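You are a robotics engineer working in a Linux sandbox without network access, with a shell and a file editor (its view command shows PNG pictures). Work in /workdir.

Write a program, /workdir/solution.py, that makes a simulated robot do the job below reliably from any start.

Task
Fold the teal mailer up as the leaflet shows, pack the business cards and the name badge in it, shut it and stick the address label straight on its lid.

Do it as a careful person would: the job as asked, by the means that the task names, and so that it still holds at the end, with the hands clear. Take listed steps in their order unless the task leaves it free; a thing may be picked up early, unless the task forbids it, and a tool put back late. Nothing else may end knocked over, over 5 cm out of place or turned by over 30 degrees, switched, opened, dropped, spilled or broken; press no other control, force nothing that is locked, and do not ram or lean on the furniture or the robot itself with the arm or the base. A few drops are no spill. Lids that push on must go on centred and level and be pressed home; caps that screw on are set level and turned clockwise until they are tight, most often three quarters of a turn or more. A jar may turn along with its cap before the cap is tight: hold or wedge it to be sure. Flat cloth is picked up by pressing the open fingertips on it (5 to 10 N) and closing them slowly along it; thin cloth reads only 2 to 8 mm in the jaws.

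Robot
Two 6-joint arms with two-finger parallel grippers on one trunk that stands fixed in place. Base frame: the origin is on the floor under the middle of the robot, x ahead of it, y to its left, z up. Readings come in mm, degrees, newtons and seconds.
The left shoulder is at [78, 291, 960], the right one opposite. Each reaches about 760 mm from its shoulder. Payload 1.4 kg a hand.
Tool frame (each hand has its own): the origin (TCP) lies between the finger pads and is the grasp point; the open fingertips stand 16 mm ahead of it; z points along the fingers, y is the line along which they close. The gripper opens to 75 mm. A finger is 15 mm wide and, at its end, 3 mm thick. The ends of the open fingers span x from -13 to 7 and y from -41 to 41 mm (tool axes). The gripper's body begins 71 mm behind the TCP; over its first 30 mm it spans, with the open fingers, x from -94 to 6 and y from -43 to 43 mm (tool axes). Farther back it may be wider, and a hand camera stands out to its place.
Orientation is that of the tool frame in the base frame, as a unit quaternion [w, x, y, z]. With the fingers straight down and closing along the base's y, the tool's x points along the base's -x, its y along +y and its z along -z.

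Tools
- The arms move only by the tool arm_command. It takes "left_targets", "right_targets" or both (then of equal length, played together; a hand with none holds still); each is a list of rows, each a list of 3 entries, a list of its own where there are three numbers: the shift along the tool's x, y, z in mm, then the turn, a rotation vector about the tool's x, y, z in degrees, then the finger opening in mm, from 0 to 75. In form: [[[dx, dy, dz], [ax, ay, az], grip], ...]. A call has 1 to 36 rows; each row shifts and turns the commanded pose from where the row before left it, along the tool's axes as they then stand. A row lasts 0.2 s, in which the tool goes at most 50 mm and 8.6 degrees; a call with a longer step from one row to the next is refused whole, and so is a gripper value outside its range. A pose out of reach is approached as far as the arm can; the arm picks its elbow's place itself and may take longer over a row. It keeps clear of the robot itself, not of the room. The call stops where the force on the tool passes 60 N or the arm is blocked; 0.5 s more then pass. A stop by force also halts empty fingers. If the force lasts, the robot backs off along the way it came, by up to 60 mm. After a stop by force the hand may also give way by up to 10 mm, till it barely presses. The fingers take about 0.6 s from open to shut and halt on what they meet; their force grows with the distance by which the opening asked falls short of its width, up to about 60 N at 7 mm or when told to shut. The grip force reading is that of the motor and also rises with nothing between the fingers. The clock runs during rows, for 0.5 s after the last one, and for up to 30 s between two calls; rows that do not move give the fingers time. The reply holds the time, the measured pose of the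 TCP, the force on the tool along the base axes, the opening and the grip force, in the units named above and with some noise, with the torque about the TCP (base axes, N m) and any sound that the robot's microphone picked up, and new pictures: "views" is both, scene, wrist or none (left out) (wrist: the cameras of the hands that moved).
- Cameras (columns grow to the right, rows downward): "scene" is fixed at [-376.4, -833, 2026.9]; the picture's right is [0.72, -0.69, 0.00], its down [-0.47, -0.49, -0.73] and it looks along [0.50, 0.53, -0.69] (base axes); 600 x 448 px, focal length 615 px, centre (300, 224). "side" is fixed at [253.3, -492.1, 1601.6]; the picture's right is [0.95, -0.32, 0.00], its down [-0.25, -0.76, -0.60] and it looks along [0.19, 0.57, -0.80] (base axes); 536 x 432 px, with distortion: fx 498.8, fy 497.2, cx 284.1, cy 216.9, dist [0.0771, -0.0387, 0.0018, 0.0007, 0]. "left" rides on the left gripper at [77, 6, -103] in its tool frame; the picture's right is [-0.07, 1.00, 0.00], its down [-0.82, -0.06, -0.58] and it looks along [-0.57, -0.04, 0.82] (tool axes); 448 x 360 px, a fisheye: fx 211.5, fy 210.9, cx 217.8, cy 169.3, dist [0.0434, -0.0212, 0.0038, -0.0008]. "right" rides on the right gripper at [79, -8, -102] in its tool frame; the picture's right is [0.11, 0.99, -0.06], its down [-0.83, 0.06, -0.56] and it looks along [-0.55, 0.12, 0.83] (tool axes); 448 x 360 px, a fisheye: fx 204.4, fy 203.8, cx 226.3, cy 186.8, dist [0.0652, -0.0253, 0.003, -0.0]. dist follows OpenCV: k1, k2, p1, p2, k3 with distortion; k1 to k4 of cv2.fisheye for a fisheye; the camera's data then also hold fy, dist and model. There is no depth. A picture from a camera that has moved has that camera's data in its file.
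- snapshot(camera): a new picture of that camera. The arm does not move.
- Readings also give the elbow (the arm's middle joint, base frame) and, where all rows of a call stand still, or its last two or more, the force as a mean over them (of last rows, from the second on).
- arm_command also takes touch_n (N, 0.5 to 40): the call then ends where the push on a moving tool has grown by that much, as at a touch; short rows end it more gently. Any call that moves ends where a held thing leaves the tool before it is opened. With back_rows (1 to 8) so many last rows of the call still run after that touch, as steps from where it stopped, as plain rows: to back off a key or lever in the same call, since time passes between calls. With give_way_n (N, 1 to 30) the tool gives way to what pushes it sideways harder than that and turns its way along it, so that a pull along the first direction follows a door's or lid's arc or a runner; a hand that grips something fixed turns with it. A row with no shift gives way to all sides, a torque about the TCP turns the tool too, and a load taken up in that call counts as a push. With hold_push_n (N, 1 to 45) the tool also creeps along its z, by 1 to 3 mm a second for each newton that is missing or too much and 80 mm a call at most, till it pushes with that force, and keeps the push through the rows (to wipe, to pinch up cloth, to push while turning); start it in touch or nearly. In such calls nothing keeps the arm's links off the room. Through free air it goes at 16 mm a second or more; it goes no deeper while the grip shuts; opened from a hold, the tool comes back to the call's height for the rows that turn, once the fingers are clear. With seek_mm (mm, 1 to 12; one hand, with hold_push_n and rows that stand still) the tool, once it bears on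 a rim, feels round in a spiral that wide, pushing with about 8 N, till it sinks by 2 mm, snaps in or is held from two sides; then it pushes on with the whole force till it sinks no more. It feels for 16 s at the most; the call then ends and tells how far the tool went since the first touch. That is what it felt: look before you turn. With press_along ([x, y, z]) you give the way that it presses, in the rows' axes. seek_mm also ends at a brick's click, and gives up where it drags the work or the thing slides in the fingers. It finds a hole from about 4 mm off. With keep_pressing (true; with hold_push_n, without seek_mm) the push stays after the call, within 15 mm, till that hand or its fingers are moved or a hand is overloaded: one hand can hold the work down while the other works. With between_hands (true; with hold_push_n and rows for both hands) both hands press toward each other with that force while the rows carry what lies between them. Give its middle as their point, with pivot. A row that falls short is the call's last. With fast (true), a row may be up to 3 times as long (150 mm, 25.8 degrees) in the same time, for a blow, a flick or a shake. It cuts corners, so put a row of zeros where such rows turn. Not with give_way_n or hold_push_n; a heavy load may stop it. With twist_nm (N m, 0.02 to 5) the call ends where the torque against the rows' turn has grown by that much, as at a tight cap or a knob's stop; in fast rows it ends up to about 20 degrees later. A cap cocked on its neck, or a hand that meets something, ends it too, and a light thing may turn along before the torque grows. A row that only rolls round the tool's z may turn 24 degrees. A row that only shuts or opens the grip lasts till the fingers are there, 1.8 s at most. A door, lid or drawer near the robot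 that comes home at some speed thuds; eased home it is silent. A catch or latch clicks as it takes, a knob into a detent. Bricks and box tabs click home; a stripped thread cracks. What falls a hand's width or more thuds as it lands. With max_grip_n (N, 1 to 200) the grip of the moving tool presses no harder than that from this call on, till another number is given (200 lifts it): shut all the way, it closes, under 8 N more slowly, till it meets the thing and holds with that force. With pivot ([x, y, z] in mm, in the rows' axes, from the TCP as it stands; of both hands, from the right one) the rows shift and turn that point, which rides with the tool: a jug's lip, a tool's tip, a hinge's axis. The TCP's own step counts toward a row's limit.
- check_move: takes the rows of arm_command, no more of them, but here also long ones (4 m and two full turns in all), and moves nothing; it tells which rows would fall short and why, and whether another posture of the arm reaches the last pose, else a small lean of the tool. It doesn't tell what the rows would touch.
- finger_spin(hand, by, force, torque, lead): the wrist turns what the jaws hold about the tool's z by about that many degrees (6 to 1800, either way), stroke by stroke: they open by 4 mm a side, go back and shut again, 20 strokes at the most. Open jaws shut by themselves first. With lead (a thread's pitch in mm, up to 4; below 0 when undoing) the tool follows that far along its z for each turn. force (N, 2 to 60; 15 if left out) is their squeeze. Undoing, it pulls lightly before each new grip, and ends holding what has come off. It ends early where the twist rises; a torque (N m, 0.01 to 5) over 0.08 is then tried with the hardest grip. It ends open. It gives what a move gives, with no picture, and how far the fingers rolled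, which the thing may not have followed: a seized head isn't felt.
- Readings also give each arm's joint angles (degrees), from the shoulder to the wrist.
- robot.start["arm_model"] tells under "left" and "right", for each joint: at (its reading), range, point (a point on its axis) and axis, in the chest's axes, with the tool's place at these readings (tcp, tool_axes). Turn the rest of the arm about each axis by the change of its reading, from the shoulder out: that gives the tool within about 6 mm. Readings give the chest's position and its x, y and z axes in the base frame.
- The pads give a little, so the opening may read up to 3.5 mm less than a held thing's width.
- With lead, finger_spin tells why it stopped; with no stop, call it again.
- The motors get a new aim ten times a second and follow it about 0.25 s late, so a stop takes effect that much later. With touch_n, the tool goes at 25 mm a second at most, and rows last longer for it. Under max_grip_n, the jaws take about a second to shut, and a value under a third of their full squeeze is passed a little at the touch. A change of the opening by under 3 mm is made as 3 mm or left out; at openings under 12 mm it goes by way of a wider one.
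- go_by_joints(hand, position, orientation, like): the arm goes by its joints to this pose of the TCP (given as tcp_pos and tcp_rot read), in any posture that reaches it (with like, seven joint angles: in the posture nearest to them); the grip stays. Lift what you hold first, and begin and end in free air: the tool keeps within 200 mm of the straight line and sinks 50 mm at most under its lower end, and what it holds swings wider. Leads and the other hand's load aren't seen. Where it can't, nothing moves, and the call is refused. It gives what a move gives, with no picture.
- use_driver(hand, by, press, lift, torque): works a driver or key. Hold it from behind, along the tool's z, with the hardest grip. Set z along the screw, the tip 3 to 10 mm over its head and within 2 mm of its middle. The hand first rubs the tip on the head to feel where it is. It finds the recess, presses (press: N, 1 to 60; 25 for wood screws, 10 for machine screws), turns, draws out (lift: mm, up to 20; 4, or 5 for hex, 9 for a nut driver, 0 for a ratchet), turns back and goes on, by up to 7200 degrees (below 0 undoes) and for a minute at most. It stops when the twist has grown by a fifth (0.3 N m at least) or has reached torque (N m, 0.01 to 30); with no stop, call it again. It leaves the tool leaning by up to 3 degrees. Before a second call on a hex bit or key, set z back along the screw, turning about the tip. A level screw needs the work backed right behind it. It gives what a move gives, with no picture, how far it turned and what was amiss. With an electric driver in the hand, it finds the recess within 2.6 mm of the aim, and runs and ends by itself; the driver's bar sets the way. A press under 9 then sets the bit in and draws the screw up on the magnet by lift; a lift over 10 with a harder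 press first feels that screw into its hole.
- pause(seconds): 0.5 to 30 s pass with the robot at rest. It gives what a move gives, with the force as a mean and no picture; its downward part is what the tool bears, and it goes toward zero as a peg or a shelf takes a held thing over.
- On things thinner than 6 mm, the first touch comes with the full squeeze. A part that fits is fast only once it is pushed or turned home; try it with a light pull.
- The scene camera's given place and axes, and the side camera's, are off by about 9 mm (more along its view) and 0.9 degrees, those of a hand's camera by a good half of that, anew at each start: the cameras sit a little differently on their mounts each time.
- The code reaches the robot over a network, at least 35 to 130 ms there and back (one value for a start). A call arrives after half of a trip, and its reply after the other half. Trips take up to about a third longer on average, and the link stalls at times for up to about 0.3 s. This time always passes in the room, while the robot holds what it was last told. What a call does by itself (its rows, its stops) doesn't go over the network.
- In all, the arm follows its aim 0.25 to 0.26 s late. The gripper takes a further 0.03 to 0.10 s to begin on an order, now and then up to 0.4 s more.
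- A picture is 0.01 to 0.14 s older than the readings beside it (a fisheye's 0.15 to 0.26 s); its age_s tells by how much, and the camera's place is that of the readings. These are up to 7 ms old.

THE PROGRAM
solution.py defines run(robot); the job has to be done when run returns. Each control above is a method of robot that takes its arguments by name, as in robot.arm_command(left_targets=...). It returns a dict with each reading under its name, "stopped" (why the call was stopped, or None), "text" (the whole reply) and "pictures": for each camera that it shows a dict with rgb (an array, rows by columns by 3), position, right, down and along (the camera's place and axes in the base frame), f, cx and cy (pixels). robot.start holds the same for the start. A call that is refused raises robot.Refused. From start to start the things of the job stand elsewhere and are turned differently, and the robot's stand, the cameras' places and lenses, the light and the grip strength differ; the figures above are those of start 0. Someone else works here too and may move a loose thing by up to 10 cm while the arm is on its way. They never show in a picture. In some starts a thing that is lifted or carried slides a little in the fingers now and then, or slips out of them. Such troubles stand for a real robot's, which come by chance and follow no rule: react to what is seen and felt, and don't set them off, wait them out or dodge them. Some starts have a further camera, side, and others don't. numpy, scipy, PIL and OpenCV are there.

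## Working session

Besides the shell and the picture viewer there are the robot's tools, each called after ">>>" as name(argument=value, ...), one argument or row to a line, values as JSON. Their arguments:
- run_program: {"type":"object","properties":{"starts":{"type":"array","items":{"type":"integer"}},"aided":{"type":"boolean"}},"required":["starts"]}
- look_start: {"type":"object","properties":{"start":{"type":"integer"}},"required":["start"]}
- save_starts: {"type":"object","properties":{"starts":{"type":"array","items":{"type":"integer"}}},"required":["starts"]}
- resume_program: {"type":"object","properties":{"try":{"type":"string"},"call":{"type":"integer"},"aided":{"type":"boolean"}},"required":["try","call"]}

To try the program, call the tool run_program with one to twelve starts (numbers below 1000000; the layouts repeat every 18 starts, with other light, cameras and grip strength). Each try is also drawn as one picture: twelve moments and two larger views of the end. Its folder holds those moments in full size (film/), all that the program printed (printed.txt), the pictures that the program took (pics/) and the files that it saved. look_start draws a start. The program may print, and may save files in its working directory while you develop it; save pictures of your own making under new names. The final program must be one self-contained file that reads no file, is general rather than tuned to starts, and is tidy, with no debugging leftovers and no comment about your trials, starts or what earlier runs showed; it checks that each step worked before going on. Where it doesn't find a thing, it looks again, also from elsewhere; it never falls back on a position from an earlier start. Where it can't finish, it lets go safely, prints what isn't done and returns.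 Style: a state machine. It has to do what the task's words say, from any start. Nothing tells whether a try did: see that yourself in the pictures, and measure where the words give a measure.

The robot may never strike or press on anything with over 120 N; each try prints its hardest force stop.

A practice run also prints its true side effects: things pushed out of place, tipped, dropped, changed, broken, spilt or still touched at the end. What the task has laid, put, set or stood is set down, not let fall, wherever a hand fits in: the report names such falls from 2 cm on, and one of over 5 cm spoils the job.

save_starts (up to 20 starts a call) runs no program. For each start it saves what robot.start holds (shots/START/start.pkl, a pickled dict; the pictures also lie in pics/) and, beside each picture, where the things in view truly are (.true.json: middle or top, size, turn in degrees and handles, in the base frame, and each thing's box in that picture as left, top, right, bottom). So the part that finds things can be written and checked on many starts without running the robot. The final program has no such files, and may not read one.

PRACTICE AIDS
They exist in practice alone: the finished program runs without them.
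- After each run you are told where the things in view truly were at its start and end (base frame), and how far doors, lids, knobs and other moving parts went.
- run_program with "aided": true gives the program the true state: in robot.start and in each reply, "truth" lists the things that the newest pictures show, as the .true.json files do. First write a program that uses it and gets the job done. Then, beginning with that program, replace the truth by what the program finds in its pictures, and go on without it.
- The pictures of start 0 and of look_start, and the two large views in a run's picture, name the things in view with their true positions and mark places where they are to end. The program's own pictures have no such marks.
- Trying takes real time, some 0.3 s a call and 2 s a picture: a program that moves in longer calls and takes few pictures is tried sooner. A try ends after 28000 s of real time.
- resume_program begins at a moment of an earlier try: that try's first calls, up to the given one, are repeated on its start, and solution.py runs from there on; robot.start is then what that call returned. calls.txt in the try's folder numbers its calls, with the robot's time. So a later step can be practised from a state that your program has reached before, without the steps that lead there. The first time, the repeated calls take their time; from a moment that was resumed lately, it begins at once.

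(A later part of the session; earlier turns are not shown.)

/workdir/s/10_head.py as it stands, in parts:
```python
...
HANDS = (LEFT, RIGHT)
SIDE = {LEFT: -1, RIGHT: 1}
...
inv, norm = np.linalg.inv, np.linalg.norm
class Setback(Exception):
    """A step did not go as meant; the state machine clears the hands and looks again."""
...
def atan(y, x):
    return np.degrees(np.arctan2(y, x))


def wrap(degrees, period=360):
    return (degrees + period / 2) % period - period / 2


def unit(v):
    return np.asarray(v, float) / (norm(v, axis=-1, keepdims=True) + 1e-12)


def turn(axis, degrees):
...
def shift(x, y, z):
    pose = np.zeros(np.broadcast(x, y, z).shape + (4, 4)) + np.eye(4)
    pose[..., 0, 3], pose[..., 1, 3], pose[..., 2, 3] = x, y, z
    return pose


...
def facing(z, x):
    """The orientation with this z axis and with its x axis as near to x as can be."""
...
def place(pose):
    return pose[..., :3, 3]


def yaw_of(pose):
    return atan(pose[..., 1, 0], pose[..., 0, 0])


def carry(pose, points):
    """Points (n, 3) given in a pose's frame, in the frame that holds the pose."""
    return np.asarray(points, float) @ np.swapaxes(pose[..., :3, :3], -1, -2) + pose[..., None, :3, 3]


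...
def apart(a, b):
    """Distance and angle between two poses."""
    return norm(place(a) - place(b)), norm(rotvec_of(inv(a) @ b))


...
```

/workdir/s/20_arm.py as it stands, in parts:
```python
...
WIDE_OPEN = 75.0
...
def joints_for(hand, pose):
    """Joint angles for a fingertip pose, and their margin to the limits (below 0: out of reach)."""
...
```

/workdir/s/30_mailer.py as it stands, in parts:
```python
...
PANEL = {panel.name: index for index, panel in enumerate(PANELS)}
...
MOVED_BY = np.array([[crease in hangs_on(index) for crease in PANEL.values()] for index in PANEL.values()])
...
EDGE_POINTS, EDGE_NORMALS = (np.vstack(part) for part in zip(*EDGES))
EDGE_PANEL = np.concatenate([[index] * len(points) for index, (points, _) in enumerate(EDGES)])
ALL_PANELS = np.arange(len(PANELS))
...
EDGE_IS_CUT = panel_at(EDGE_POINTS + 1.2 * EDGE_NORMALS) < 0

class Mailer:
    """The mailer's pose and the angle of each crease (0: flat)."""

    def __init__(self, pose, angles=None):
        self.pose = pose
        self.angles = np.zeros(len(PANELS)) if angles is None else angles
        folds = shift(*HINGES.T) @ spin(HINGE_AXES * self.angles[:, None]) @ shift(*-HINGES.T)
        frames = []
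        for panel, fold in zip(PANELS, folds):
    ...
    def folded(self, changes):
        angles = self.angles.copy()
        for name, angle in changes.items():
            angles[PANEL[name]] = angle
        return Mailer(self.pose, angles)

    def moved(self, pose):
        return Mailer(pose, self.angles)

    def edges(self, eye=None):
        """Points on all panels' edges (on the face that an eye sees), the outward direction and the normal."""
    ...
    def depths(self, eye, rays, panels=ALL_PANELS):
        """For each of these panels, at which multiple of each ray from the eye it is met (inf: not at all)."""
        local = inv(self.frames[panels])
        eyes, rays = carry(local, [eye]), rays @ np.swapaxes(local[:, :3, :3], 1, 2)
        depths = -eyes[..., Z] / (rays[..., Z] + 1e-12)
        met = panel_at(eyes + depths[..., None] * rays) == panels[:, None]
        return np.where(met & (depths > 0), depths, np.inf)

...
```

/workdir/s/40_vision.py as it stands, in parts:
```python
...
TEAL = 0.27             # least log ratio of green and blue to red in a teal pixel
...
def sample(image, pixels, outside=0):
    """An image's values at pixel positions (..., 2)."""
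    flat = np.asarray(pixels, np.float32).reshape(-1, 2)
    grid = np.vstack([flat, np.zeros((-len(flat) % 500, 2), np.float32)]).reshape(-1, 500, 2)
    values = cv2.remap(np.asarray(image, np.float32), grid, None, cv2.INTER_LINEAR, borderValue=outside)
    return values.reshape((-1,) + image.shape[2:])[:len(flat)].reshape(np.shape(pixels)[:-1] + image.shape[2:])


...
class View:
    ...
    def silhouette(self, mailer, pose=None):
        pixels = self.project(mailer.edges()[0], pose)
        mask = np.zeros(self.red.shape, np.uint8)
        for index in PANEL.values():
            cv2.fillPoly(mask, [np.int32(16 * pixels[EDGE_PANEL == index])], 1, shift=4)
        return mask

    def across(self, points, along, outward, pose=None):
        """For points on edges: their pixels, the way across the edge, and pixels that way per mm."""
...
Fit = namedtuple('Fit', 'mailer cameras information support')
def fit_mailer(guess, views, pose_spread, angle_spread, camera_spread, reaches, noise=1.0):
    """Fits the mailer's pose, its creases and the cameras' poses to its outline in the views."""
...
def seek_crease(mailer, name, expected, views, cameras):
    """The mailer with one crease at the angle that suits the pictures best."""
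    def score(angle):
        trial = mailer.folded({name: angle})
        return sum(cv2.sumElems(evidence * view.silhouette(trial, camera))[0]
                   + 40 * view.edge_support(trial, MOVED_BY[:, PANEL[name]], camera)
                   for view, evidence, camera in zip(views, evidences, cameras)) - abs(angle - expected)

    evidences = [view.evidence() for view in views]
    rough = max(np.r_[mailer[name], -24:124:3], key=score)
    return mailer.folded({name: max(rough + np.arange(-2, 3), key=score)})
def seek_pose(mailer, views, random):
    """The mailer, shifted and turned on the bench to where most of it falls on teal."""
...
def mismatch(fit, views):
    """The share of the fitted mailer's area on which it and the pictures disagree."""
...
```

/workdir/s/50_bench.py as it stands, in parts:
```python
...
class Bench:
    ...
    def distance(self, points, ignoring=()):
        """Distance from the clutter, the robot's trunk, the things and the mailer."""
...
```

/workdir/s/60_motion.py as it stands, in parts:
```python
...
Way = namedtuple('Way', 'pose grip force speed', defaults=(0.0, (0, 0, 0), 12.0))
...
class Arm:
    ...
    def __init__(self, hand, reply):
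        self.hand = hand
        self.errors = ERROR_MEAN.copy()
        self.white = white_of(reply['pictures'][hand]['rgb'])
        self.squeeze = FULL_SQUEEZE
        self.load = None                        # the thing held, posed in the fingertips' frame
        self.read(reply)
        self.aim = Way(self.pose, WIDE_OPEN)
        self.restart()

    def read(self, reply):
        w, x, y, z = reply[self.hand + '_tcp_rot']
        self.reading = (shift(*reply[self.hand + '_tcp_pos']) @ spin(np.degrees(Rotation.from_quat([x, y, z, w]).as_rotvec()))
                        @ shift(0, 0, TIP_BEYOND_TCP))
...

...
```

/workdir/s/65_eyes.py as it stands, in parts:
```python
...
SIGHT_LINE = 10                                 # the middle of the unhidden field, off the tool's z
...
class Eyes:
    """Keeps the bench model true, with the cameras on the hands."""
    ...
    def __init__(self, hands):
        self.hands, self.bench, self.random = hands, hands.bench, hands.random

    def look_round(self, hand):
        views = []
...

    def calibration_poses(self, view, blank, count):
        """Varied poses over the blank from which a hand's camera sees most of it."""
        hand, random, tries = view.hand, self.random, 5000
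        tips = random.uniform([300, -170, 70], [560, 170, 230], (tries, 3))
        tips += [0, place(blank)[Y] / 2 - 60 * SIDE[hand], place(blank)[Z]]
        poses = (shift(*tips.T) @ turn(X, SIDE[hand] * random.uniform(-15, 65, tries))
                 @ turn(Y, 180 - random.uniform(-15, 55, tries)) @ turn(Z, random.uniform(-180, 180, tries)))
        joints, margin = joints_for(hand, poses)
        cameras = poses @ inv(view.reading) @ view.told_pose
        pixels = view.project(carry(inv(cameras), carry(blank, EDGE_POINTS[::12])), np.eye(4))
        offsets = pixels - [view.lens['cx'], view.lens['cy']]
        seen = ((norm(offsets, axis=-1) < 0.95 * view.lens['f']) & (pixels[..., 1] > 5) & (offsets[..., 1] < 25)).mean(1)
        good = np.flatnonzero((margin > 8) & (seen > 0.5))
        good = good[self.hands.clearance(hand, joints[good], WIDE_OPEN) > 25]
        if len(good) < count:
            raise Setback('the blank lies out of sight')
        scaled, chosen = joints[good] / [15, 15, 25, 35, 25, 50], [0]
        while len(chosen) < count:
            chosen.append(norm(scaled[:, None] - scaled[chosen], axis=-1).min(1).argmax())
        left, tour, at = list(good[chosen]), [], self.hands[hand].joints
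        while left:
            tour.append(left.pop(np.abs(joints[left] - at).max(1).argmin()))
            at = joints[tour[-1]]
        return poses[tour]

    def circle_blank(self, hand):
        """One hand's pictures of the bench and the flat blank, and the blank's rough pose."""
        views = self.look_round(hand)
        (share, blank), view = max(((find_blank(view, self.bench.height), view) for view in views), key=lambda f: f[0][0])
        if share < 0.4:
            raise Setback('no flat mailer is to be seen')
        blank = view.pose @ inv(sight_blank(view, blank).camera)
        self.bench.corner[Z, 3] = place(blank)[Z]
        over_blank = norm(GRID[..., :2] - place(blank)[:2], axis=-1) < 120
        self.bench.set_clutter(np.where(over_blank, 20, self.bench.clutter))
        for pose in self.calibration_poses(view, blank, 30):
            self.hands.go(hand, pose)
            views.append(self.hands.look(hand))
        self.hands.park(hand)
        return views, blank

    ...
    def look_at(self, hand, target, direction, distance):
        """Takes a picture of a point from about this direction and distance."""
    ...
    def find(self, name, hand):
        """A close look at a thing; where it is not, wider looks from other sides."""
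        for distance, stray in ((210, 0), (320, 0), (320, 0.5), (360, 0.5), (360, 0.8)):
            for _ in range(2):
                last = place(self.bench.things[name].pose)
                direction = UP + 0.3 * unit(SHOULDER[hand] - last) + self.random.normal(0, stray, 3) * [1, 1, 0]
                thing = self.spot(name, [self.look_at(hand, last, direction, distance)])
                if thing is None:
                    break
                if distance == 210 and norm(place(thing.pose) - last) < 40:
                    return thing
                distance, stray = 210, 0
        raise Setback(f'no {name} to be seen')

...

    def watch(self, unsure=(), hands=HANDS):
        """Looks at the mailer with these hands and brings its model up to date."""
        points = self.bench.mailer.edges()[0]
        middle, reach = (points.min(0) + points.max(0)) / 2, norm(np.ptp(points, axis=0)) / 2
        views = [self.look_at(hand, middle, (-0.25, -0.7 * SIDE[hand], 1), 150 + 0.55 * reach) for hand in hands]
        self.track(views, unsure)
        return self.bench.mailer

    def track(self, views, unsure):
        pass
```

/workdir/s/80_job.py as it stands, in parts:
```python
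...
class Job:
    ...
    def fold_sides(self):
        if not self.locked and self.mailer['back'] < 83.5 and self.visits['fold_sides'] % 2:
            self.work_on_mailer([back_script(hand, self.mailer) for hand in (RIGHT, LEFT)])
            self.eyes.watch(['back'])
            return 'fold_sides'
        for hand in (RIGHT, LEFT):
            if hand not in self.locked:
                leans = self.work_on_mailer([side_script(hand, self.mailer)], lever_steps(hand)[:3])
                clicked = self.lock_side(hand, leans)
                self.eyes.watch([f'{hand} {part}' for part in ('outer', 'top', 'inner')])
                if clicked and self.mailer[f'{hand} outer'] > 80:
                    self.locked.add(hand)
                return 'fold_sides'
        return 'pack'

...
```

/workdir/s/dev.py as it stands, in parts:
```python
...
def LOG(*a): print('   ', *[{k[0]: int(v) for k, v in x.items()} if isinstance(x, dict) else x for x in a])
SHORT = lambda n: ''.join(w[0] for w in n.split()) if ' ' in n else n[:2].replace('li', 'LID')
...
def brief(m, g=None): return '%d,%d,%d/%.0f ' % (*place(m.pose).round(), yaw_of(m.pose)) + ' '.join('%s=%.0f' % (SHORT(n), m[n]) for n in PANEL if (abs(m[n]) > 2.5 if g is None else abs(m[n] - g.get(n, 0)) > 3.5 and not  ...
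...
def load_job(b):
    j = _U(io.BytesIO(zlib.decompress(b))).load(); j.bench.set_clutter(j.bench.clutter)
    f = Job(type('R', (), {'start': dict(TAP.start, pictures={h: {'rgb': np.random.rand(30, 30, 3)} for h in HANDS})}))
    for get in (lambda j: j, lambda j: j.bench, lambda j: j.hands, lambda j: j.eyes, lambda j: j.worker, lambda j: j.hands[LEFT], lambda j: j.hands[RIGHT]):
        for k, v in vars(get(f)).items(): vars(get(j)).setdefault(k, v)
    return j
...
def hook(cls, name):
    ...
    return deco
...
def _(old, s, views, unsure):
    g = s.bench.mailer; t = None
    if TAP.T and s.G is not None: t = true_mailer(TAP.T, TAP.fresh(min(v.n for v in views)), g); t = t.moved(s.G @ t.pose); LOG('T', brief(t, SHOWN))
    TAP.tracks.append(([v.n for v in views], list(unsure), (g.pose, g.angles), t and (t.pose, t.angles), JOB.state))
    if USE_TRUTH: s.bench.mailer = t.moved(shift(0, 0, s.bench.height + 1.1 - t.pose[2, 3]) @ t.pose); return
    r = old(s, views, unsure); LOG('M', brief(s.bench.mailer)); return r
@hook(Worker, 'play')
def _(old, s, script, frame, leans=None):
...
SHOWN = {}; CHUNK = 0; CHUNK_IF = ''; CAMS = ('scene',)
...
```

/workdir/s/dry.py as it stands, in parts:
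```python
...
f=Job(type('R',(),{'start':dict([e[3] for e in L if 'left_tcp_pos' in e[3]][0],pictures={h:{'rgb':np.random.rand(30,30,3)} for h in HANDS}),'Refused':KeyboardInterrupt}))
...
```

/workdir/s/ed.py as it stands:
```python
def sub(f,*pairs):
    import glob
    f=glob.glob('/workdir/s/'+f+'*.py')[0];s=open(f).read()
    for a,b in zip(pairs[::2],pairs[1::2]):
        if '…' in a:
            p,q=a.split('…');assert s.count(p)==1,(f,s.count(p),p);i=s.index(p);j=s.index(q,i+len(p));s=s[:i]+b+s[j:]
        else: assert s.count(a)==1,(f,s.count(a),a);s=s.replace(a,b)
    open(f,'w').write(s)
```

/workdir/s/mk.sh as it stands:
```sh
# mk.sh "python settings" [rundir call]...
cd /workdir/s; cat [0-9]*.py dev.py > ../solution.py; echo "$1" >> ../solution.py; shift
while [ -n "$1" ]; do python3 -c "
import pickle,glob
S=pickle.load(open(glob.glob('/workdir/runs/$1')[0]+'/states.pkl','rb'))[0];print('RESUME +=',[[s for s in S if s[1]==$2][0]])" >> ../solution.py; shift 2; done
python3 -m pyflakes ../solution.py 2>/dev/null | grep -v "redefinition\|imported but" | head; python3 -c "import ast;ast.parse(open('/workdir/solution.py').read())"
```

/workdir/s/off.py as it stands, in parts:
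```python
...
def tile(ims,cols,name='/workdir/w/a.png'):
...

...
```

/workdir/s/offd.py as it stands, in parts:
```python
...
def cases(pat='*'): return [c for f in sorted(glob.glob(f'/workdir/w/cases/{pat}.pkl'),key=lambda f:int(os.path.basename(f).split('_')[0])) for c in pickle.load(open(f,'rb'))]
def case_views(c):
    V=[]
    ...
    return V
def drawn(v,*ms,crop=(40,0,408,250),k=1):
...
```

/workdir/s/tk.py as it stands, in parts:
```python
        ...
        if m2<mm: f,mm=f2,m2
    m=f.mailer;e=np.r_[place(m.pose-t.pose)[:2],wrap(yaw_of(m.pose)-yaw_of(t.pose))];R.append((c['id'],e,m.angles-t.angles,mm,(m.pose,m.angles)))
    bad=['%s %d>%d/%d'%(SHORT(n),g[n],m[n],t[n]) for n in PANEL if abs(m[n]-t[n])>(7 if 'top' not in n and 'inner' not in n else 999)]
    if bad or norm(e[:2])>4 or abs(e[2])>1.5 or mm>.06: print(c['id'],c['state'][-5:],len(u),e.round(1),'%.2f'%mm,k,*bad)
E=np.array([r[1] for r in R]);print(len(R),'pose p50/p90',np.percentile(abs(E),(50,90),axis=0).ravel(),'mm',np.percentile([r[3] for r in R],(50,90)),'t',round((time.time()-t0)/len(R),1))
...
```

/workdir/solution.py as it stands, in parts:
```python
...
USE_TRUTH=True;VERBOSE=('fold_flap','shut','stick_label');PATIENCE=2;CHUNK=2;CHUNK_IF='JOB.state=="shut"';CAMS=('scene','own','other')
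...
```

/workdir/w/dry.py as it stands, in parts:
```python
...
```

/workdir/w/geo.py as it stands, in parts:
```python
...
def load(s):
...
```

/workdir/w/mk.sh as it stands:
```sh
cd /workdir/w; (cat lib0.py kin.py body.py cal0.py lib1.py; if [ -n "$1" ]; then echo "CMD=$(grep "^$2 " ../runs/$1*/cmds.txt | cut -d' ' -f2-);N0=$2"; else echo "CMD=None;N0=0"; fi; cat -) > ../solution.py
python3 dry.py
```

```bash
cd /workdir/s && cat > /tmp/e.py <<'E'
from ed import sub
sub('40','''class View:…    def evidence(self):''','''class Camera:
    def __init__(self, picture):
        self.lens = {key: picture[key] for key in ('f', 'fy', 'cx', 'cy', 'dist')}
        self.pose = self.told_pose = shift(*picture['position']) @ facing(picture['along'], picture['right'])

    def project(self, points, pose=None):
        pose, lens = self.pose if pose is None else pose, self.lens
        x, y, z = np.moveaxis((points - place(pose)) @ pose[:3, :3], -1, 0)
        radius = np.hypot(x, y) + 1e-9
        angle = np.minimum(np.arctan2(radius, z), 1.5)
        scale = angle * np.polyval(list(lens['dist'])[::-1] + [1], angle ** 2) / radius
        return np.stack([lens['f'] * x * scale + lens['cx'], lens['fy'] * y * scale + lens['cy']], -1)

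    def share_seen(self, poses, points):
        """For each pose of the camera, the share of the points that show in front of the fingers."""
        pixels = self.project(carry(inv(poses), points), np.eye(4))
        offsets = pixels - [self.lens['cx'], self.lens['cy']]
        return ((norm(offsets, axis=-1) < 0.95 * self.lens['f']) & (pixels[..., 1] > 12) & (offsets[..., 1] < 25)).mean(-1)


class View(Camera):
    """A hand camera's picture, scaled so that the bench top is about 1."""

    def __init__(self, picture, white):
        super().__init__(picture)
        self.colour = (cv2.GaussianBlur(picture['rgb'].astype(np.float32), (0, 0), 0.6) + 6) / np.float32(white)
        self.red = self.colour[..., 0].copy()
        self.tealness = np.log(self.colour[..., 1:].min(-1) / self.red)
        self.teal = self.tealness > TEAL
        self.not_teal = (self.tealness < 0.15) & (self.red > 0.45)

    def evidence(self):''',
'''    def edge_support(…    def outline_misses(''','''    def relief(self, mailer, known, pose):
        """A picture that steps at every edge of the card, blanked where the known panels have theirs."""
        points = mailer.edges()[0][known[EDGE_PANEL]]
        unhidden = mailer.depths(place(pose), points - place(pose), ALL_PANELS[known]).min(0) > 0.99
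        relief = np.log(np.maximum(self.colour[..., 1:].mean(-1) - self.red, 0) + 0.04)
        for pixel in np.int32(np.round(self.project(points[unhidden & EDGE_IS_CUT[known[EDGE_PANEL]]], pose))):
            cv2.circle(relief, pixel.tolist(), 2, np.nan, -1)
        return relief

    def edge_support(self, relief, mailer, panels, pose):
        """How clearly the unhidden cut edges of these panels show, also against the mailer itself."""
        points, outward, faces = (part[EDGE_IS_CUT & panels[EDGE_PANEL]] for part in mailer.edges(place(pose)))
        along = np.cross(faces, outward)
        pixels, normals, _ = self.across(points, along, outward, pose)
        stretch = self.project(points + along * 1.4, pose) - pixels
        spots = pixels + stretch * np.reshape([-1, 0, 1], (3, 1, 1))
        steps = (sample(relief, spots + normals, np.nan) - sample(relief, spots - normals, np.nan)).mean(0)
        unhidden = mailer.depths(place(pose), points - place(pose)).min(0) > 0.99
        return np.nansum((np.minimum(np.abs(steps), 0.45) - 0.2) * norm(stretch, axis=1) * unhidden)

    def outline_misses(''',
'''    def score(angle):…    rough =''','''    def score(angle):
        trial = mailer.folded({name: angle})
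        return sum(cv2.sumElems(evidence * view.silhouette(trial, camera))[0] + 40 * view.edge_support(relief, trial, moving, camera)
                   for view, camera, evidence, relief in sights) - abs(angle - expected)

    moving = MOVED_BY[:, PANEL[name]]
    sights = [(view, camera, view.evidence(), view.relief(mailer, ~moving, camera)) for view, camera in zip(views, cameras)]
    rough =''',
'''def refit_mailer(…def find_blank(''','''def refit_mailer(guess, views, unsure, placed):
    """Fits a mailer that stands about where it is guessed, and whose unsure creases may have any angle."""
    def fitted(mailer, slack, reaches):
        fit = fit_mailer(mailer, views, [slack, slack, 0.5, 0.3, 0.3, slack / 2], 4, [1] * 3 + [0.25] * 3, reaches)
        level = shift(*place(fit.mailer.pose)[:2], place(guess.pose)[Z]) @ turn(Z, yaw_of(fit.mailer.pose))
        return fit._replace(mailer=fit.mailer.moved(level), cameras=level @ inv(fit.mailer.pose) @ fit.cameras)

    fit = Fit(guess, [view.pose for view in views], None, 0) if placed else fitted(guess, 12, (16, 12, 8, 5, 3))
    for slack, reaches in ((12, (16, 12, 8, 5, 3)), (5, (8, 5, 3, 3))):
        mailer = fit.mailer
        for name in sorted(unsure, key=lambda name: -MOVED_BY[:, PANEL[name]].sum()):
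            mailer = seek_crease(mailer, name, guess[name], views, fit.cameras)
        fit = fitted(mailer, slack, reaches)
    return fit


def find_blank(''')
sub('60','''        self.read(reply)
        self.aim = Way(self.pose, WIDE_OPEN)
''','''        self.read(reply)
        self.camera = Camera(reply['pictures'][hand])
        self.mount = inv(self.reading) @ self.camera.told_pose
        self.aim = Way(self.pose, WIDE_OPEN)
''')
sub('65','''CAMERA_PLACE = …SURE =''','''SURE =''',
'''    def calibration_poses(self, view, blank, count):''','''    def calibration_poses(self, hand, blank, count):''',
'''        hand, random, tries = view.hand, self.random, 5000
''','''        arm, random, tries = self.hands[hand], self.random, 5000
''','''        cameras = poses @ inv(view.reading)…        good = np.flat''','''        seen = arm.camera.share_seen(poses @ arm.mount, carry(blank, EDGE_POINTS[::12]))
        good = np.flat''','''list(good[chosen]), [], self.hands[hand].joints''','''list(good[chosen]), [], arm.joints''',
'''self.calibration_poses(view, blank, 30)''','''self.calibration_poses(hand, blank, 30)''',
'''    def look_at(…        costs[(margin''','''    def look_at(self, hand, points, direction, distance):
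        """Takes a picture of some points from about this direction and distance."""
        arm, random, count = self.hands[hand], self.random, 1500
        toward = unit(unit(direction) + random.normal(0, 0.3, (count, 3)) * random.uniform(0, 1.6, (count, 1)))
        ranges = distance * random.uniform(0.92, 1.35, count)
        cameras = (shift(*((points.min(0) + points.max(0)) / 2 + toward * ranges[:, None]).T)
                   @ turn(Z, atan(toward[:, Y], toward[:, X])) @ turn(Y, 180 + np.degrees(np.arccos(toward[:, Z])))
                   @ turn(Z, random.uniform(0, 360, count)) @ turn(X, -SIGHT_LINE))
        poses = cameras @ inv(arm.mount)
        joints, margin = joints_for(hand, poses)
        costs = (60 * norm(toward - unit(direction), axis=1) + 40 * np.abs(ranges / distance - 1) + 0.12 * np.abs(joints[:, 5])
                 + 0.05 * np.abs(joints - arm.joints).max(1) - 150 * arm.camera.share_seen(cameras, points))
        costs[(margin''',
'''SURE =''','''SIGHT_LINE = 19                                 # the middle of the unhidden field, above a camera's axis
SURE =''',
'''[self.look_at(hand, last, direction, distance)]''','''[self.look_at(hand, last[None], direction, distance)]''',
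'''        points = self.bench.mailer.edges()[0]
        middle, reach = (points.min(0) + points.max(0)) / 2, norm(np.ptp(points, axis=0)) / 2
        views = [self.look_at(hand, middle, (-0.25, -0.7 * SIDE[hand], 1), 150 + 0.55 * reach) for hand in hands]
''','''        points = self.bench.mailer.edges()[0][::10]
        views = [self.look_at(hand, points, (-0.35, -0.7 * SIDE[hand], 1), 150 + 0.28 * norm(np.ptp(points, axis=0))) for hand in hands]
''')
s=open('dev.py').read()
s=s.replace("pictures={h: {'rgb': np.random.rand(30, 30, 3)} for h in HANDS}","pictures={h: dict(rgb=np.random.rand(30, 30, 3), f=1, fy=1, cx=1, cy=1, dist=[0], position=[0, 0, 0], along=[0, 0, 1], right=[1, 0, 0]) for h in HANDS}")
open('dev.py','w').write(s)
s=open('tk.py').read()
a=s.index("    f=refit");b=s.index("    m=f.mailer")
s=s[:a]+'''    mm=9e9;k=''
    for a in range(3):
        U=u if a==0 else set(u)|{'front','back','lid'}
        f2=refit_mailer(seek_pose(g,V,np.random.default_rng(0)) if a==2 else g,V,U,a==1);m2=mismatch(f2,V);k+='*%.2f'%m2
        if m2<mm: f,mm=f2,m2
        if mm<0.04: break
'''+s[b:]
open('tk.py','w').write(s.replace("'%.2f'%mm,k,","k,"))
E
PYTHONPATH=. python3 /tmp/e.py; grep -n "CAMERA_PLACE\|\.reading\|'model'\|scene" [0-9]*.py | cut -c1-150; cat dry.py
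export OMP_NUM_THREADS=1 OPENBLAS_NUM_THREADS=1; (python3 tk.py '7*' 2 0 > /tmp/o0 &  python3 tk.py '7*' 2 1 > /tmp/o1; wait); cat /tmp/o0 /tmp/o1 | cut -c1-190
```

```text
45_calib.py:19:        self.tool = np.mean([inv(view.told_pose) @ view.reading for view in views], 0)
60_motion.py:20:        self.mount = inv(self.reading) @ self.camera.told_pose
60_motion.py:26:        self.reading = (shift(*reply[self.hand + '_tcp_pos']) @ spin(np.degrees(Rotation.from_quat([x, y, z, w]).as_rotvec()))
60_motion.py:28:        self.joints = joints_for(self.hand, self.reading)[0]
60_motion.py:33:        self.command, self.wanted, self.lead = self.reading, self.joints, np.zeros(6)
60_motion.py:50:        view.hand, view.joints, view.reading = self.hand, self.joints, self.reading
65_eyes.py:3:CAMERA_PLACE = np.array([78.0, 0, -118])        # in the fingertips' frame
65_eyes.py:30:        cameras = poses @ inv(view.reading) @ view.told_pose
65_eyes.py:97:                 @ turn(Y, SIGHT_LINE) @ shift(*-CAMERA_PLACE))
# dry.py run start call : plays the job from a saved state on a kinematic stand-in, with blind eyes
exec(open('offd.py').read())
run_,s_,c_=map(int,sys.argv[1:4]);j=job_at(run_,s_,c_);L=getlog(run_,s_,False)
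f=Job(type('R',(),{'start':dict([e[3] for e in L if 'left_tcp_pos' in e[3]][0],pictures={h:{'rgb':np.random.rand(30,30,3)} for h in HANDS}),'Refused':KeyboardInterrupt}))
for get in (lambda j:j,lambda j:j.bench,lambda j:j.hands,lambda j:j.eyes,lambda j:j.worker,lambda j:j.hands[LEFT],lambda j:j.hands[RIGHT]):
    for k,v in vars(get(f)).items(): vars(get(j)).setdefault(k,v)
class R:
    n=0;Refused=KeyboardInterrupt
    def pause(s,**k):
        s.n+=1;r={'stopped':None,'heard':'click' if j.state=='fold_sides' else ''}
        for h in HANDS:
            a=j.hands[h];P=tip_pose(h,a.wanted)@shift(0,0,-TIP_BEYOND_TCP);x,y,z,w=Rotation.from_matrix(P[:3,:3]).as_quat()
            r.update({h+'_tcp_pos':place(P),h+'_tcp_rot':[w,x,y,z],h+'_gripper_width':max(a.aim.grip,a.load.size[Y] if a.load and a.load.name!=LABEL else 0.2),h+'_gripper_force':14})
        return r
    arm_command=pause
j.hands.robot=R();j.visits.clear()
op=Worker.play;Worker.play=lambda s,sc,*a,**k:op(s,[t._replace(width=None) for t in sc],*a,**k)
Hands.look=lambda s,h:None;Eyes.track=Eyes.confirm=lambda *a,**k:True;Eyes.spot=lambda s,n,v:s.bench.things[n]
osl=Slider.slide
def sl(s,p): osl(s,p);j.bench.mailer=j.mailer.moved(p[-1])
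Slider.slide=sl
oa=Job.advance;Job.advance=lambda s:(print(s.state,end=' '),oa(s))
if len(sys.argv)>4: exec(sys.argv[4])
else: LOG=lambda *a:0
j.run();print(j.hands.robot.n)Traceback (most recent call last):
  File "/tmp/e.py", line 87, in <module>
    sub('65','''CAMERA_PLACE = …SURE =''','''SURE =''',
    ~~~^^^^^^^^^^^^^^^^^^^^^^^^^^^^^^^^^^^^^^^^^^^^^^^^
    '''    def calibration_poses(self, view, blank, count):''','''    def calibration_poses(self, hand, blank, count):''',
    ^^^^^^^^^^^^^^^^^^^^^^^^^^^^^^^^^^^^^^^^^^^^^^^^^^^^^^^^^^^^^^^^^^^^^^^^^^^^^^^^^^^^^^^^^^^^^^^^^^^^^^^^^^^^^^^^^^^^^^
    ...<25 lines>...
            views = [self.look_at(hand, points, (-0.35, -0.7 * SIDE[hand], 1), 150 + 0.28 * norm(np.ptp(points, axis=0))) for hand in hands]
            ^^^^^^^^^^^^^^^^^^^^^^^^^^^^^^^^^^^^^^^^^^^^^^^^^^^^^^^^^^^^^^^^^^^^^^^^^^^^^^^^^^^^^^^^^^^^^^^^^^^^^^^^^^^^^^^^^^^^^^^^^^^^^^^^
    ''')
    ^^^^
  File "/workdir/s/ed.py", line 7, in sub
    else: assert s.count(a)==1,(f,s.count(a),a);s=s.replace(a,b)
                 ^^^^^^^^^^^^^
AssertionError: ('/workdir/s/65_eyes.py', 2, 'SURE =')
Traceback (most recent call last):
  File "/workdir/s/tk.py", line 2, in <module>
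    import sys;exec(open('offd.py').read())
               ~~~~^^^^^^^^^^^^^^^^^^^^^^^^
  File "<string>", line 2, in <module>
  File "<string>", line 3, in <module>
  File "<string>", line 430
    def evidence(self):    def evidence(self):
                           ^^^
SyntaxError: invalid syntax
Traceback (most recent call last):
  File "/workdir/s/tk.py", line 2, in <module>
    import sys;exec(open('offd.py').read())
               ~~~~^^^^^^^^^^^^^^^^^^^^^^^^
  File "<string>", line 2, in <module>
  File "<string>", line 3, in <module>
  File "<string>", line 430
    def evidence(self):    def evidence(self):
                           ^^^
SyntaxError: invalid syntax
```

```bash
cd /workdir/s && cat ed.py && python3 - <<'E'
import re
s=open('40_vision.py').read()
for d in ('    def evidence(self):','    def outline_misses(','    rough =','def find_blank('): assert s.count(d+d)==1,d; s=s.replace(d+d,d)
open('40_vision.py','w').write(s)
e=open('/tmp/e.py').read();e='from ed import sub\n'+e[e.index("sub('65'"):]
e=e.replace("'''CAMERA_PLACE = …SURE =''','''SURE ='''","'''CAMERA_PLACE = …SURE =''',''").replace("share_seen(cameras, points))\n        costs[(margin'''","share_seen(cameras, points))\n'''").replace("EDGE_POINTS[::12]))\n        good = np.flat'''","EDGE_POINTS[::12]))\n'''")
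open('/tmp/e.py','w').write(e)
s=open('dry.py').read().replace("{h:{'rgb':np.random.rand(30,30,3)} for h in HANDS}","{h:dict(rgb=np.random.rand(30,30,3),f=1,fy=1,cx=1,cy=1,dist=[0],position=[0,0,0],along=[0,0,1],right=[1,0,0]) for h in HANDS}");open('dry.py','w').write(s)
E
PYTHONPATH=. python3 /tmp/e.py
export OMP_NUM_THREADS=1 OPENBLAS_NUM_THREADS=1; (python3 tk.py '7*' 2 0 > /tmp/o0 &  python3 tk.py '7*' 2 1 > /tmp/o1; wait); cat /tmp/o0 /tmp/o1 | cut -c1-190
```

```text
def sub(f,*pairs):
    import glob
    f=glob.glob('/workdir/s/'+f+'*.py')[0];s=open(f).read()
    for a,b in zip(pairs[::2],pairs[1::2]):
        if '…' in a:
            p,q=a.split('…');assert s.count(p)==1,(f,s.count(p),p);i=s.index(p);j=s.index(q,i+len(p));s=s[:i]+b+s[j:]
        else: assert s.count(a)==1,(f,s.count(a),a);s=s.replace(a,b)
    open(f,'w').write(s)
70_16_359 sides 16 [-0.6  0.5  0. ] *0.00 rbe 86>63/86
74_13_366 _ears 0 [-0.4 -0.2 -0.2] *0.00 ro 0>-6/0
74_16_544 sides 0 [-1.3  1.3  0.3] *0.03 lo 76>81/68
74_10_442 sides 16 [  3.  -30.4   0.6] *0.17*0.17*0.43 ba 86>49/63 LID 19>26/15 fl 1>9/1 lfe 99>3/98 lbe 97>36/97 lo 0>9/0 rfe 86>85/92 rbe 99>77/84 rw 67>99/68 ro 90>80/51
74_10_489 sides 16 [-1.9  1.7 -0.1] *0.14*0.30*0.00 lfe 98>90/98
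74_10_524 sides 16 [-3.3 -0.7  0.4] *0.27*0.55*0.01 rfe 92>117/92 rbe 99>40/98
74_10_555 sides 1 [-2.3  0.3 -0.2] *0.02 rw 60>59/22
74_10_590 sides 16 [-1.3 -0.4 -0.4] *0.11*0.63*0.01 lfe 98>90/98 lbe 97>87/97 rfe 92>14/92 rbe 98>38/98
74_5_257 front 1 [-0.1 -0.2 -0.1] *0.01 fl 1>-17/1
76_5_193 front 1 [0.2 0.5 0. ] *0.00 rfe 0>0/-13
76_5_230 _back 3 [ 48.2 -24.5   1.5] *0.22*0.27*0.33 fr 86>18/86 ba 91>75/39 rbe 0>-12/0
76_5_452 sides 16 [-1.3 -1.  -0.1] *0.14*0.33*0.01 rbe 84>34/84
77_5_232 _back 3 [ 73.3 -28.3  13.3] *0.26*0.28*0.32 fr 86>17/86 ba 91>82/52 rbe 0>7/0 rw -6>-14/-6
79_5_505 _flap 1 [ 3.7  1.1 -0.2] *0.92*0.75*0.00 ba 89>98/90 LID 2>13/23
85 pose p50/p90 [0.6 0.7 0.1 1.5 1.8 0.4] mm [0. 0.] t 1.6
fl 0 fr 2 ba 2 LID 2 fl 1 lfe 3 lbe 3 lw 2 lo 5 lt 4 li 5 rfe 4 rbe 5 rw 2 ro 5 rt 12 ri 14
70_16_341 sides 3 [-0.8  0.7  0.1] *0.00 ro 90>63/51
70_16_407 sides 16 [-1.4 -1.1 -0.4] *0.02 rfe 92>84/91
74_13_356 front 1 [-4.3  0.9 -0.1] *0.00 lfe 0>9/-1 lo 0>9/0 ro 0>10/0
74_13_634 sides 16 [-0.2 -1.3  0.3] *0.00 fl 1>8/1
74_16_461 sides 16 [-0.5  6.5 -0.1] *0.26*0.23*0.01 lfe 86>75/87 lbe 88>111/93 rfe 89>51/89 rbe 89>40/89 ro 89>76/89
74_16_497 sides 16 [0.5 2.9 0. ] *0.01 rfe 89>63/89 rbe 89>69/89
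74_16_568 sides 16 [ 1.5  1.7 -0. ] *0.01 lbe 93>80/93 rfe 89>69/89 rbe 89>65/89
74_10_315 _ears 0 [-1.4  2.2 -0.3] *0.00 rfe -1>7/-1
74_10_353 _ears 2 [-1.3 -0.6 -0.3] *0.00 lbe 90>87/97
74_10_382 _ears 2 [-1.9  1.9 -0. ] *0.06*0.06*0.06 rw 0>0/60
74_5_244 front 1 [-0.5  1.3 -0. ] *0.00 rfe 0>7/0
74_5_325 front 1 [-2.1  1.3 -0.1] *0.00 rfe 0>7/0
76_5_213 t_lid 2 [-15.5   0.9   1. ] *0.02 fr 89>103/86 ba 40>3/32 rfe -13>0/-13
76_5_303 _ears 2 [-0.7 -1.   0. ] *0.01 lbe 90>87/95
76_5_384 sides 3 [ 54.3  -1.6 103.1] *1.14*0.37*0.17 fr 87>8/80 ba 82>-24/74 LID 1>-8/0 ro 90>-7/52
79_5_515 _flap 1 [-0.3  0.9  0.4] *3.64*1.04*0.10
85 pose p50/p90 [0.7 0.9 0.1 1.8 2.  0.3] mm [0. 0.] t 1.6
fl 0 fr 2 ba 2 LID 2 fl 1 lfe 3 lbe 4 lw 2 lo 4 lt 5 li 4 rfe 6 rbe 4 rw 3 ro 5 rt 7 ri 8
```

```bash
cd /workdir/s && cat > tv.py <<'E'
# tv.py ids... : draws fitted (red) and true (yellow) mailer
import sys;exec(open('offd.py').read())
R={r[0]:r for k in (0,1) for r in pickle.load(open(f'/tmp/tk{k}.pkl','rb'))};ims=[]
for i in sys.argv[1:]:
    c=[c for c in cases('_'.join(i.split('_')[:2])) if c['id']==i][0]
    for v in case_views(c): ims.append(drawn(v,Mailer(*R[i][4]),Mailer(*c['truth']),crop=(50,0,400,210),k=0.8))
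tile(ims,4)
E
python3 tv.py 76_5_230 77_5_232 74_10_442 79_5_515 70_16_341 74_5_257
```

```text
(no output)
```

View /workdir/w/a.png

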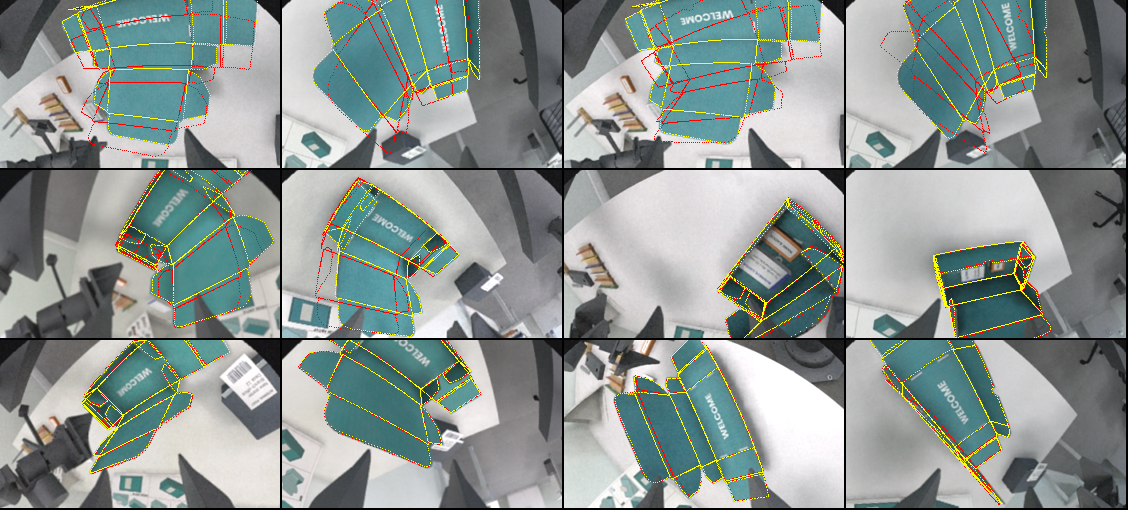

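```bash
cd /workdir/s && cat > /tmp/e.py <<'E'
from ed import sub
sub('40','''def refit_mailer(…def find_blank(''','''def by_size(creases):
    return sorted(creases, key=lambda name: (-MOVED_BY[:, PANEL[name]].sum(), name))


def refit_mailer(guess, views, unsure):
    """Fits a mailer that stands about where it is guessed, and whose unsure creases may have any angle."""
    def fitted(mailer, slack, reaches):
        fit = fit_mailer(mailer, views, [slack, slack, 0.5, 0.3, 0.3, slack / 2], 4, [1] * 3 + [0.25] * 3, reaches)
        level = shift(*place(fit.mailer.pose)[:2], place(guess.pose)[Z]) @ turn(Z, yaw_of(fit.mailer.pose))
        angles = np.where(loose | (np.abs(fit.mailer.angles - guess.angles) > 12), fit.mailer.angles, guess.angles)
        return fit._replace(mailer=Mailer(level, angles), cameras=level @ inv(fit.mailer.pose) @ fit.cameras)

    loose = np.isin(list(PANEL), [*unsure, 'front', 'back', 'lid'])
    fit = fitted(guess, 12, (16, 12, 8, 5, 3))
    for slack, reaches in ((12, (16, 12, 8, 5, 3)), (5, (8, 5, 3, 3))):
        mailer = fit.mailer
        for name in by_size(unsure):
            mailer = seek_crease(mailer, name, guess[name], views, fit.cameras)
        fit = fitted(mailer, slack, reaches)
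    return fit


def find_mailer(guess, views, unsure, movable, random):
    """The mailer as the views show it and its mismatch; the search widens while that is large."""
    def attempts():
        yield guess, unsure
        yield seek_pose(guess, views, random), unsure
        yield guess, movable
        for name in by_size(movable)[:1]:
            for angle in (guess[name], 55, 25, 0, 90):
                yield seek_pose(guess.folded({name: angle}), views, random), movable

    best = (np.inf, guess)
    for start, creases in attempts():
        fit = refit_mailer(start, views, creases)
        error = mismatch(fit, views)
        if error < best[0] - 0.015:
            best = (error, fit.mailer)
        if error < 0.04:
            break
    return best


''')
sub('65','''    def watch(…    def track(self, views, unsure):''','''    def watch(self, unsure=(), hands=HANDS):
        """Brings the mailer's model up to date; where it is not made out, looks again from elsewhere."""
        seen = self.bench.mailer
        for stray in (0, 0.2, 0.4, 0.6):
            aimed_at, points = seen, seen.edges()[0][::10]
            distance = 150 + 0.28 * norm(np.ptp(points, axis=0)) + 100 * stray
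            views = [self.look_at(hand, points, self.random.normal((-0.35, -0.7 * SIDE[hand], 1), (stray, stray, 0)), distance)
                     for hand in hands]
            error, seen = self.track(views, unsure)
            if error < 0.12:
                self.bench.mailer = seen
                if apart(seen.pose, aimed_at.pose)[0] < 40:
                    return
        raise Setback('the mailer is not to be made out')

''','''        pass
''','''        return find_mailer(self.bench.mailer, views, set(unsure) - self.fixed, set(PANEL) - self.fixed, self.random)
''','''hands.bench, hands.random
''','''hands.bench, hands.random
        self.fixed = {'floor'}                  # creases that can no longer move
''')
sub('80','''                if clicked and self.mailer[f'{hand} outer'] > 80:
                    self.locked.add(hand)
''','''                if clicked and self.mailer[f'{hand} outer'] > 73:
                    self.locked.add(hand)
                    self.eyes.fixed.update(locked_side(hand))
                    self.bench.mailer = self.mailer.folded(locked_side(hand))
''')
sub('30','''class Mailer:''','''def locked_side(side):
    """The angles that a locked side wall holds."""
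    return {'front': 90, 'back': 90, f'{side} front ear': 90, f'{side} back ear': 90,
            f'{side} outer': 90, f'{side} top': 88, f'{side} inner': 92}


class Mailer:''')
s=open('dev.py').read();a=s.index("    if USE_TRUTH: s.bench");b=s.index("@hook(Worker, 'play')")
s=s[:a]+'''    if USE_TRUTH: return 0, t.moved(shift(0, 0, s.bench.height + 1.1 - t.pose[2, 3]) @ t.pose)
    e, m = old(s, views, unsure)
    if t is None: LOG('M', brief(m, SHOWN), *['?%.2f' % e] * (e > 0.04))
    else:
        d = np.r_[place(m.pose - t.pose)[:2], wrap(yaw_of(m.pose) - yaw_of(t.pose))]; bad = ['%s=%d' % (SHORT(n), m[n]) for n in PANEL if abs(m[n] - t[n]) > (5 if n in unsure or n in ('front', 'back', 'lid') else 16) and 'top' not in n and 'inner' not in n]
        if bad or norm(d[:2]) > 3.5 or abs(d[2]) > 1.2 or e > 0.04: LOG('M', d, '?%.2f' % e, *bad)
    return e, m
'''+s[b:];open('dev.py','w').write(s.replace("*['?%.2f' % e] * (e > 0.04)","*['?%.2f' % e] * int(e > 0.04)"))
s=open('tk.py').read()
a=s.index("    mm=9e9");b=s.index(";e=np.r_")
s=s[:a]+'''    fx={'floor'}|{n for h in HANDS if g[h+' outer']>85 and t[h+' outer']>85 and (h+' outer' not in u or len(u)>5) for n in locked_side(h)}
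    mm,m=find_mailer(g,V,set(u)-fx,set(PANEL)-fx,np.random.default_rng(0));k='*%.2f'%mm'''+s[b:]
open('tk.py','w').write(s)
s=open('dry.py').read().replace("Eyes.track=Eyes.confirm","Eyes.track=lambda s,*a:(0,s.bench.mailer);Eyes.confirm");open('dry.py','w').write(s)
E
PYTHONPATH=. python3 /tmp/e.py
export OMP_NUM_THREADS=1 OPENBLAS_NUM_THREADS=1; (python3 tk.py '7*' 2 0 > /tmp/o0 &  python3 tk.py '7*' 2 1 > /tmp/o1; wait); cat /tmp/o0 /tmp/o1 | cut -c1-190; sh mk.sh "PATIENCE=6"
```

```text
70_16_359 sides 16 [-0.6  0.5  0. ] *0.00 rbe 86>63/86
74_16_544 sides 0 [-0.8  1.4  0.2] *0.03 lo 76>76/68
74_10_252 t_lid 2 [-1.   0.7 -0.5] *0.01 lw 1>1/-8
74_10_397 _ears 2 [-1.6  1.5 -0. ] *0.01 rw 60>60/67
74_10_442 sides 16 [-1.   0.9 -0.4] *0.01 rfe 86>109/92 rbe 99>40/84
74_10_489 sides 16 [-1.9  1.7 -0.1] *0.00 lfe 98>90/98
74_10_524 sides 16 [-3.4 -0.6  0.4] *0.01 rfe 92>44/92 rbe 99>39/98
74_10_555 sides 1 [-2.3  0.3 -0.2] *0.02 rw 60>60/22
74_10_590 sides 16 [-1.2 -0.5 -0.3] *0.01 lfe 98>90/98 lbe 97>87/97 rfe 92>23/92 rbe 98>42/98
74_5_196 t_lid 2 [0.4 1.2 0.1] *0.02 rw 0>0/-8
76_5_193 front 1 [0.3 0.5 0. ] *0.01 lfe 0>0/-13 rfe 0>0/-13
76_5_230 _back 3 [-0.1 -1.4  0.2] *0.00 rfe -13>-1/-13
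76_5_452 sides 16 [-1.3 -1.  -0.1] *0.01 rbe 84>34/84
77_5_232 _back 3 [ 0.3 -1.   0.3] *0.00 rfe -13>0/-13
77_5_263 _back 3 [-0.7  0.4 -0. ] *0.00 rbe 0>0/-7
85 pose p50/p90 [0.6 0.7 0.1 1.4 1.6 0.3] mm [0. 0.] t 1.8
fl 0 fr 2 ba 1 LID 2 fl 1 lfe 2 lbe 1 lw 1 lo 2 lt 1 li 2 rfe 4 rbe 3 rw 2 ro 1 rt 11 ri 16
70_16_341 sides 3 [-0.9  0.7  0.1] *0.00 ro 90>63/51
70_16_407 sides 16 [-1.4 -1.1 -0.4] *0.02 rfe 92>84/91
74_13_356 front 1 [-4.3  0.6 -0.1] *0.00
74_13_634 sides 16 [-0.1 -1.3  0.3] *0.00 fl 1>8/1
74_16_221 t_lid 2 [0.6 0.1 0.1] *0.00 rw 0>0/-7
74_16_425 sides 16 [-0.8  7.6  0.1] *0.02 fl 1>-10/1 lfe 85>70/85 lbe 93>111/93 lw 0>-30/-11
74_16_461 sides 16 [-0.2  5.9  0. ] *0.01 lfe 86>74/87 lbe 88>110/93 ro 89>77/89
74_16_497 sides 16 [ 0.3  3.3 -0. ] *0.01 lbe 93>86/93
74_16_531 sides 16 [ 0.1 -0.6 -0.1] *0.02 lbe 91>86/93
74_10_353 _ears 2 [-1.3 -0.6 -0.3] *0.00 lbe 90>87/97
74_10_536 sides 0 [-2.3  0.1 -0.2] *0.00 ro 54>54/46
75_16_475 sides 3 [-0.2  1.2 -0.3] *0.01 lw 0>0/-11
76_5_213 t_lid 2 [-15.6   1.2   1. ] *0.03 fr 89>103/86 ba 40>2/32
76_5_303 _ears 2 [-0.7 -1.1  0. ] *0.01 lbe 90>87/95
76_5_384 sides 3 [-73.8  -0.8  -3.2] *0.05 fr 87>99/80 ba 82>0/74 lbe 95>87/94 lo 0>24/1 rfe 90>125/89 rbe 84>40/84 ro 90>74/52
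79_5_515 _flap 1 [-0.9  0.7  0.3] *0.10
85 pose p50/p90 [0.7 0.8 0.1 1.6 2.1 0.3] mm [0. 0.] t 1.5
fl 0 fr 2 ba 2 LID 2 fl 1 lfe 2 lbe 3 lw 2 lo 3 lt 4 li 3 rfe 1 rbe 2 rw 2 ro 1 rt 2 ri 2
```

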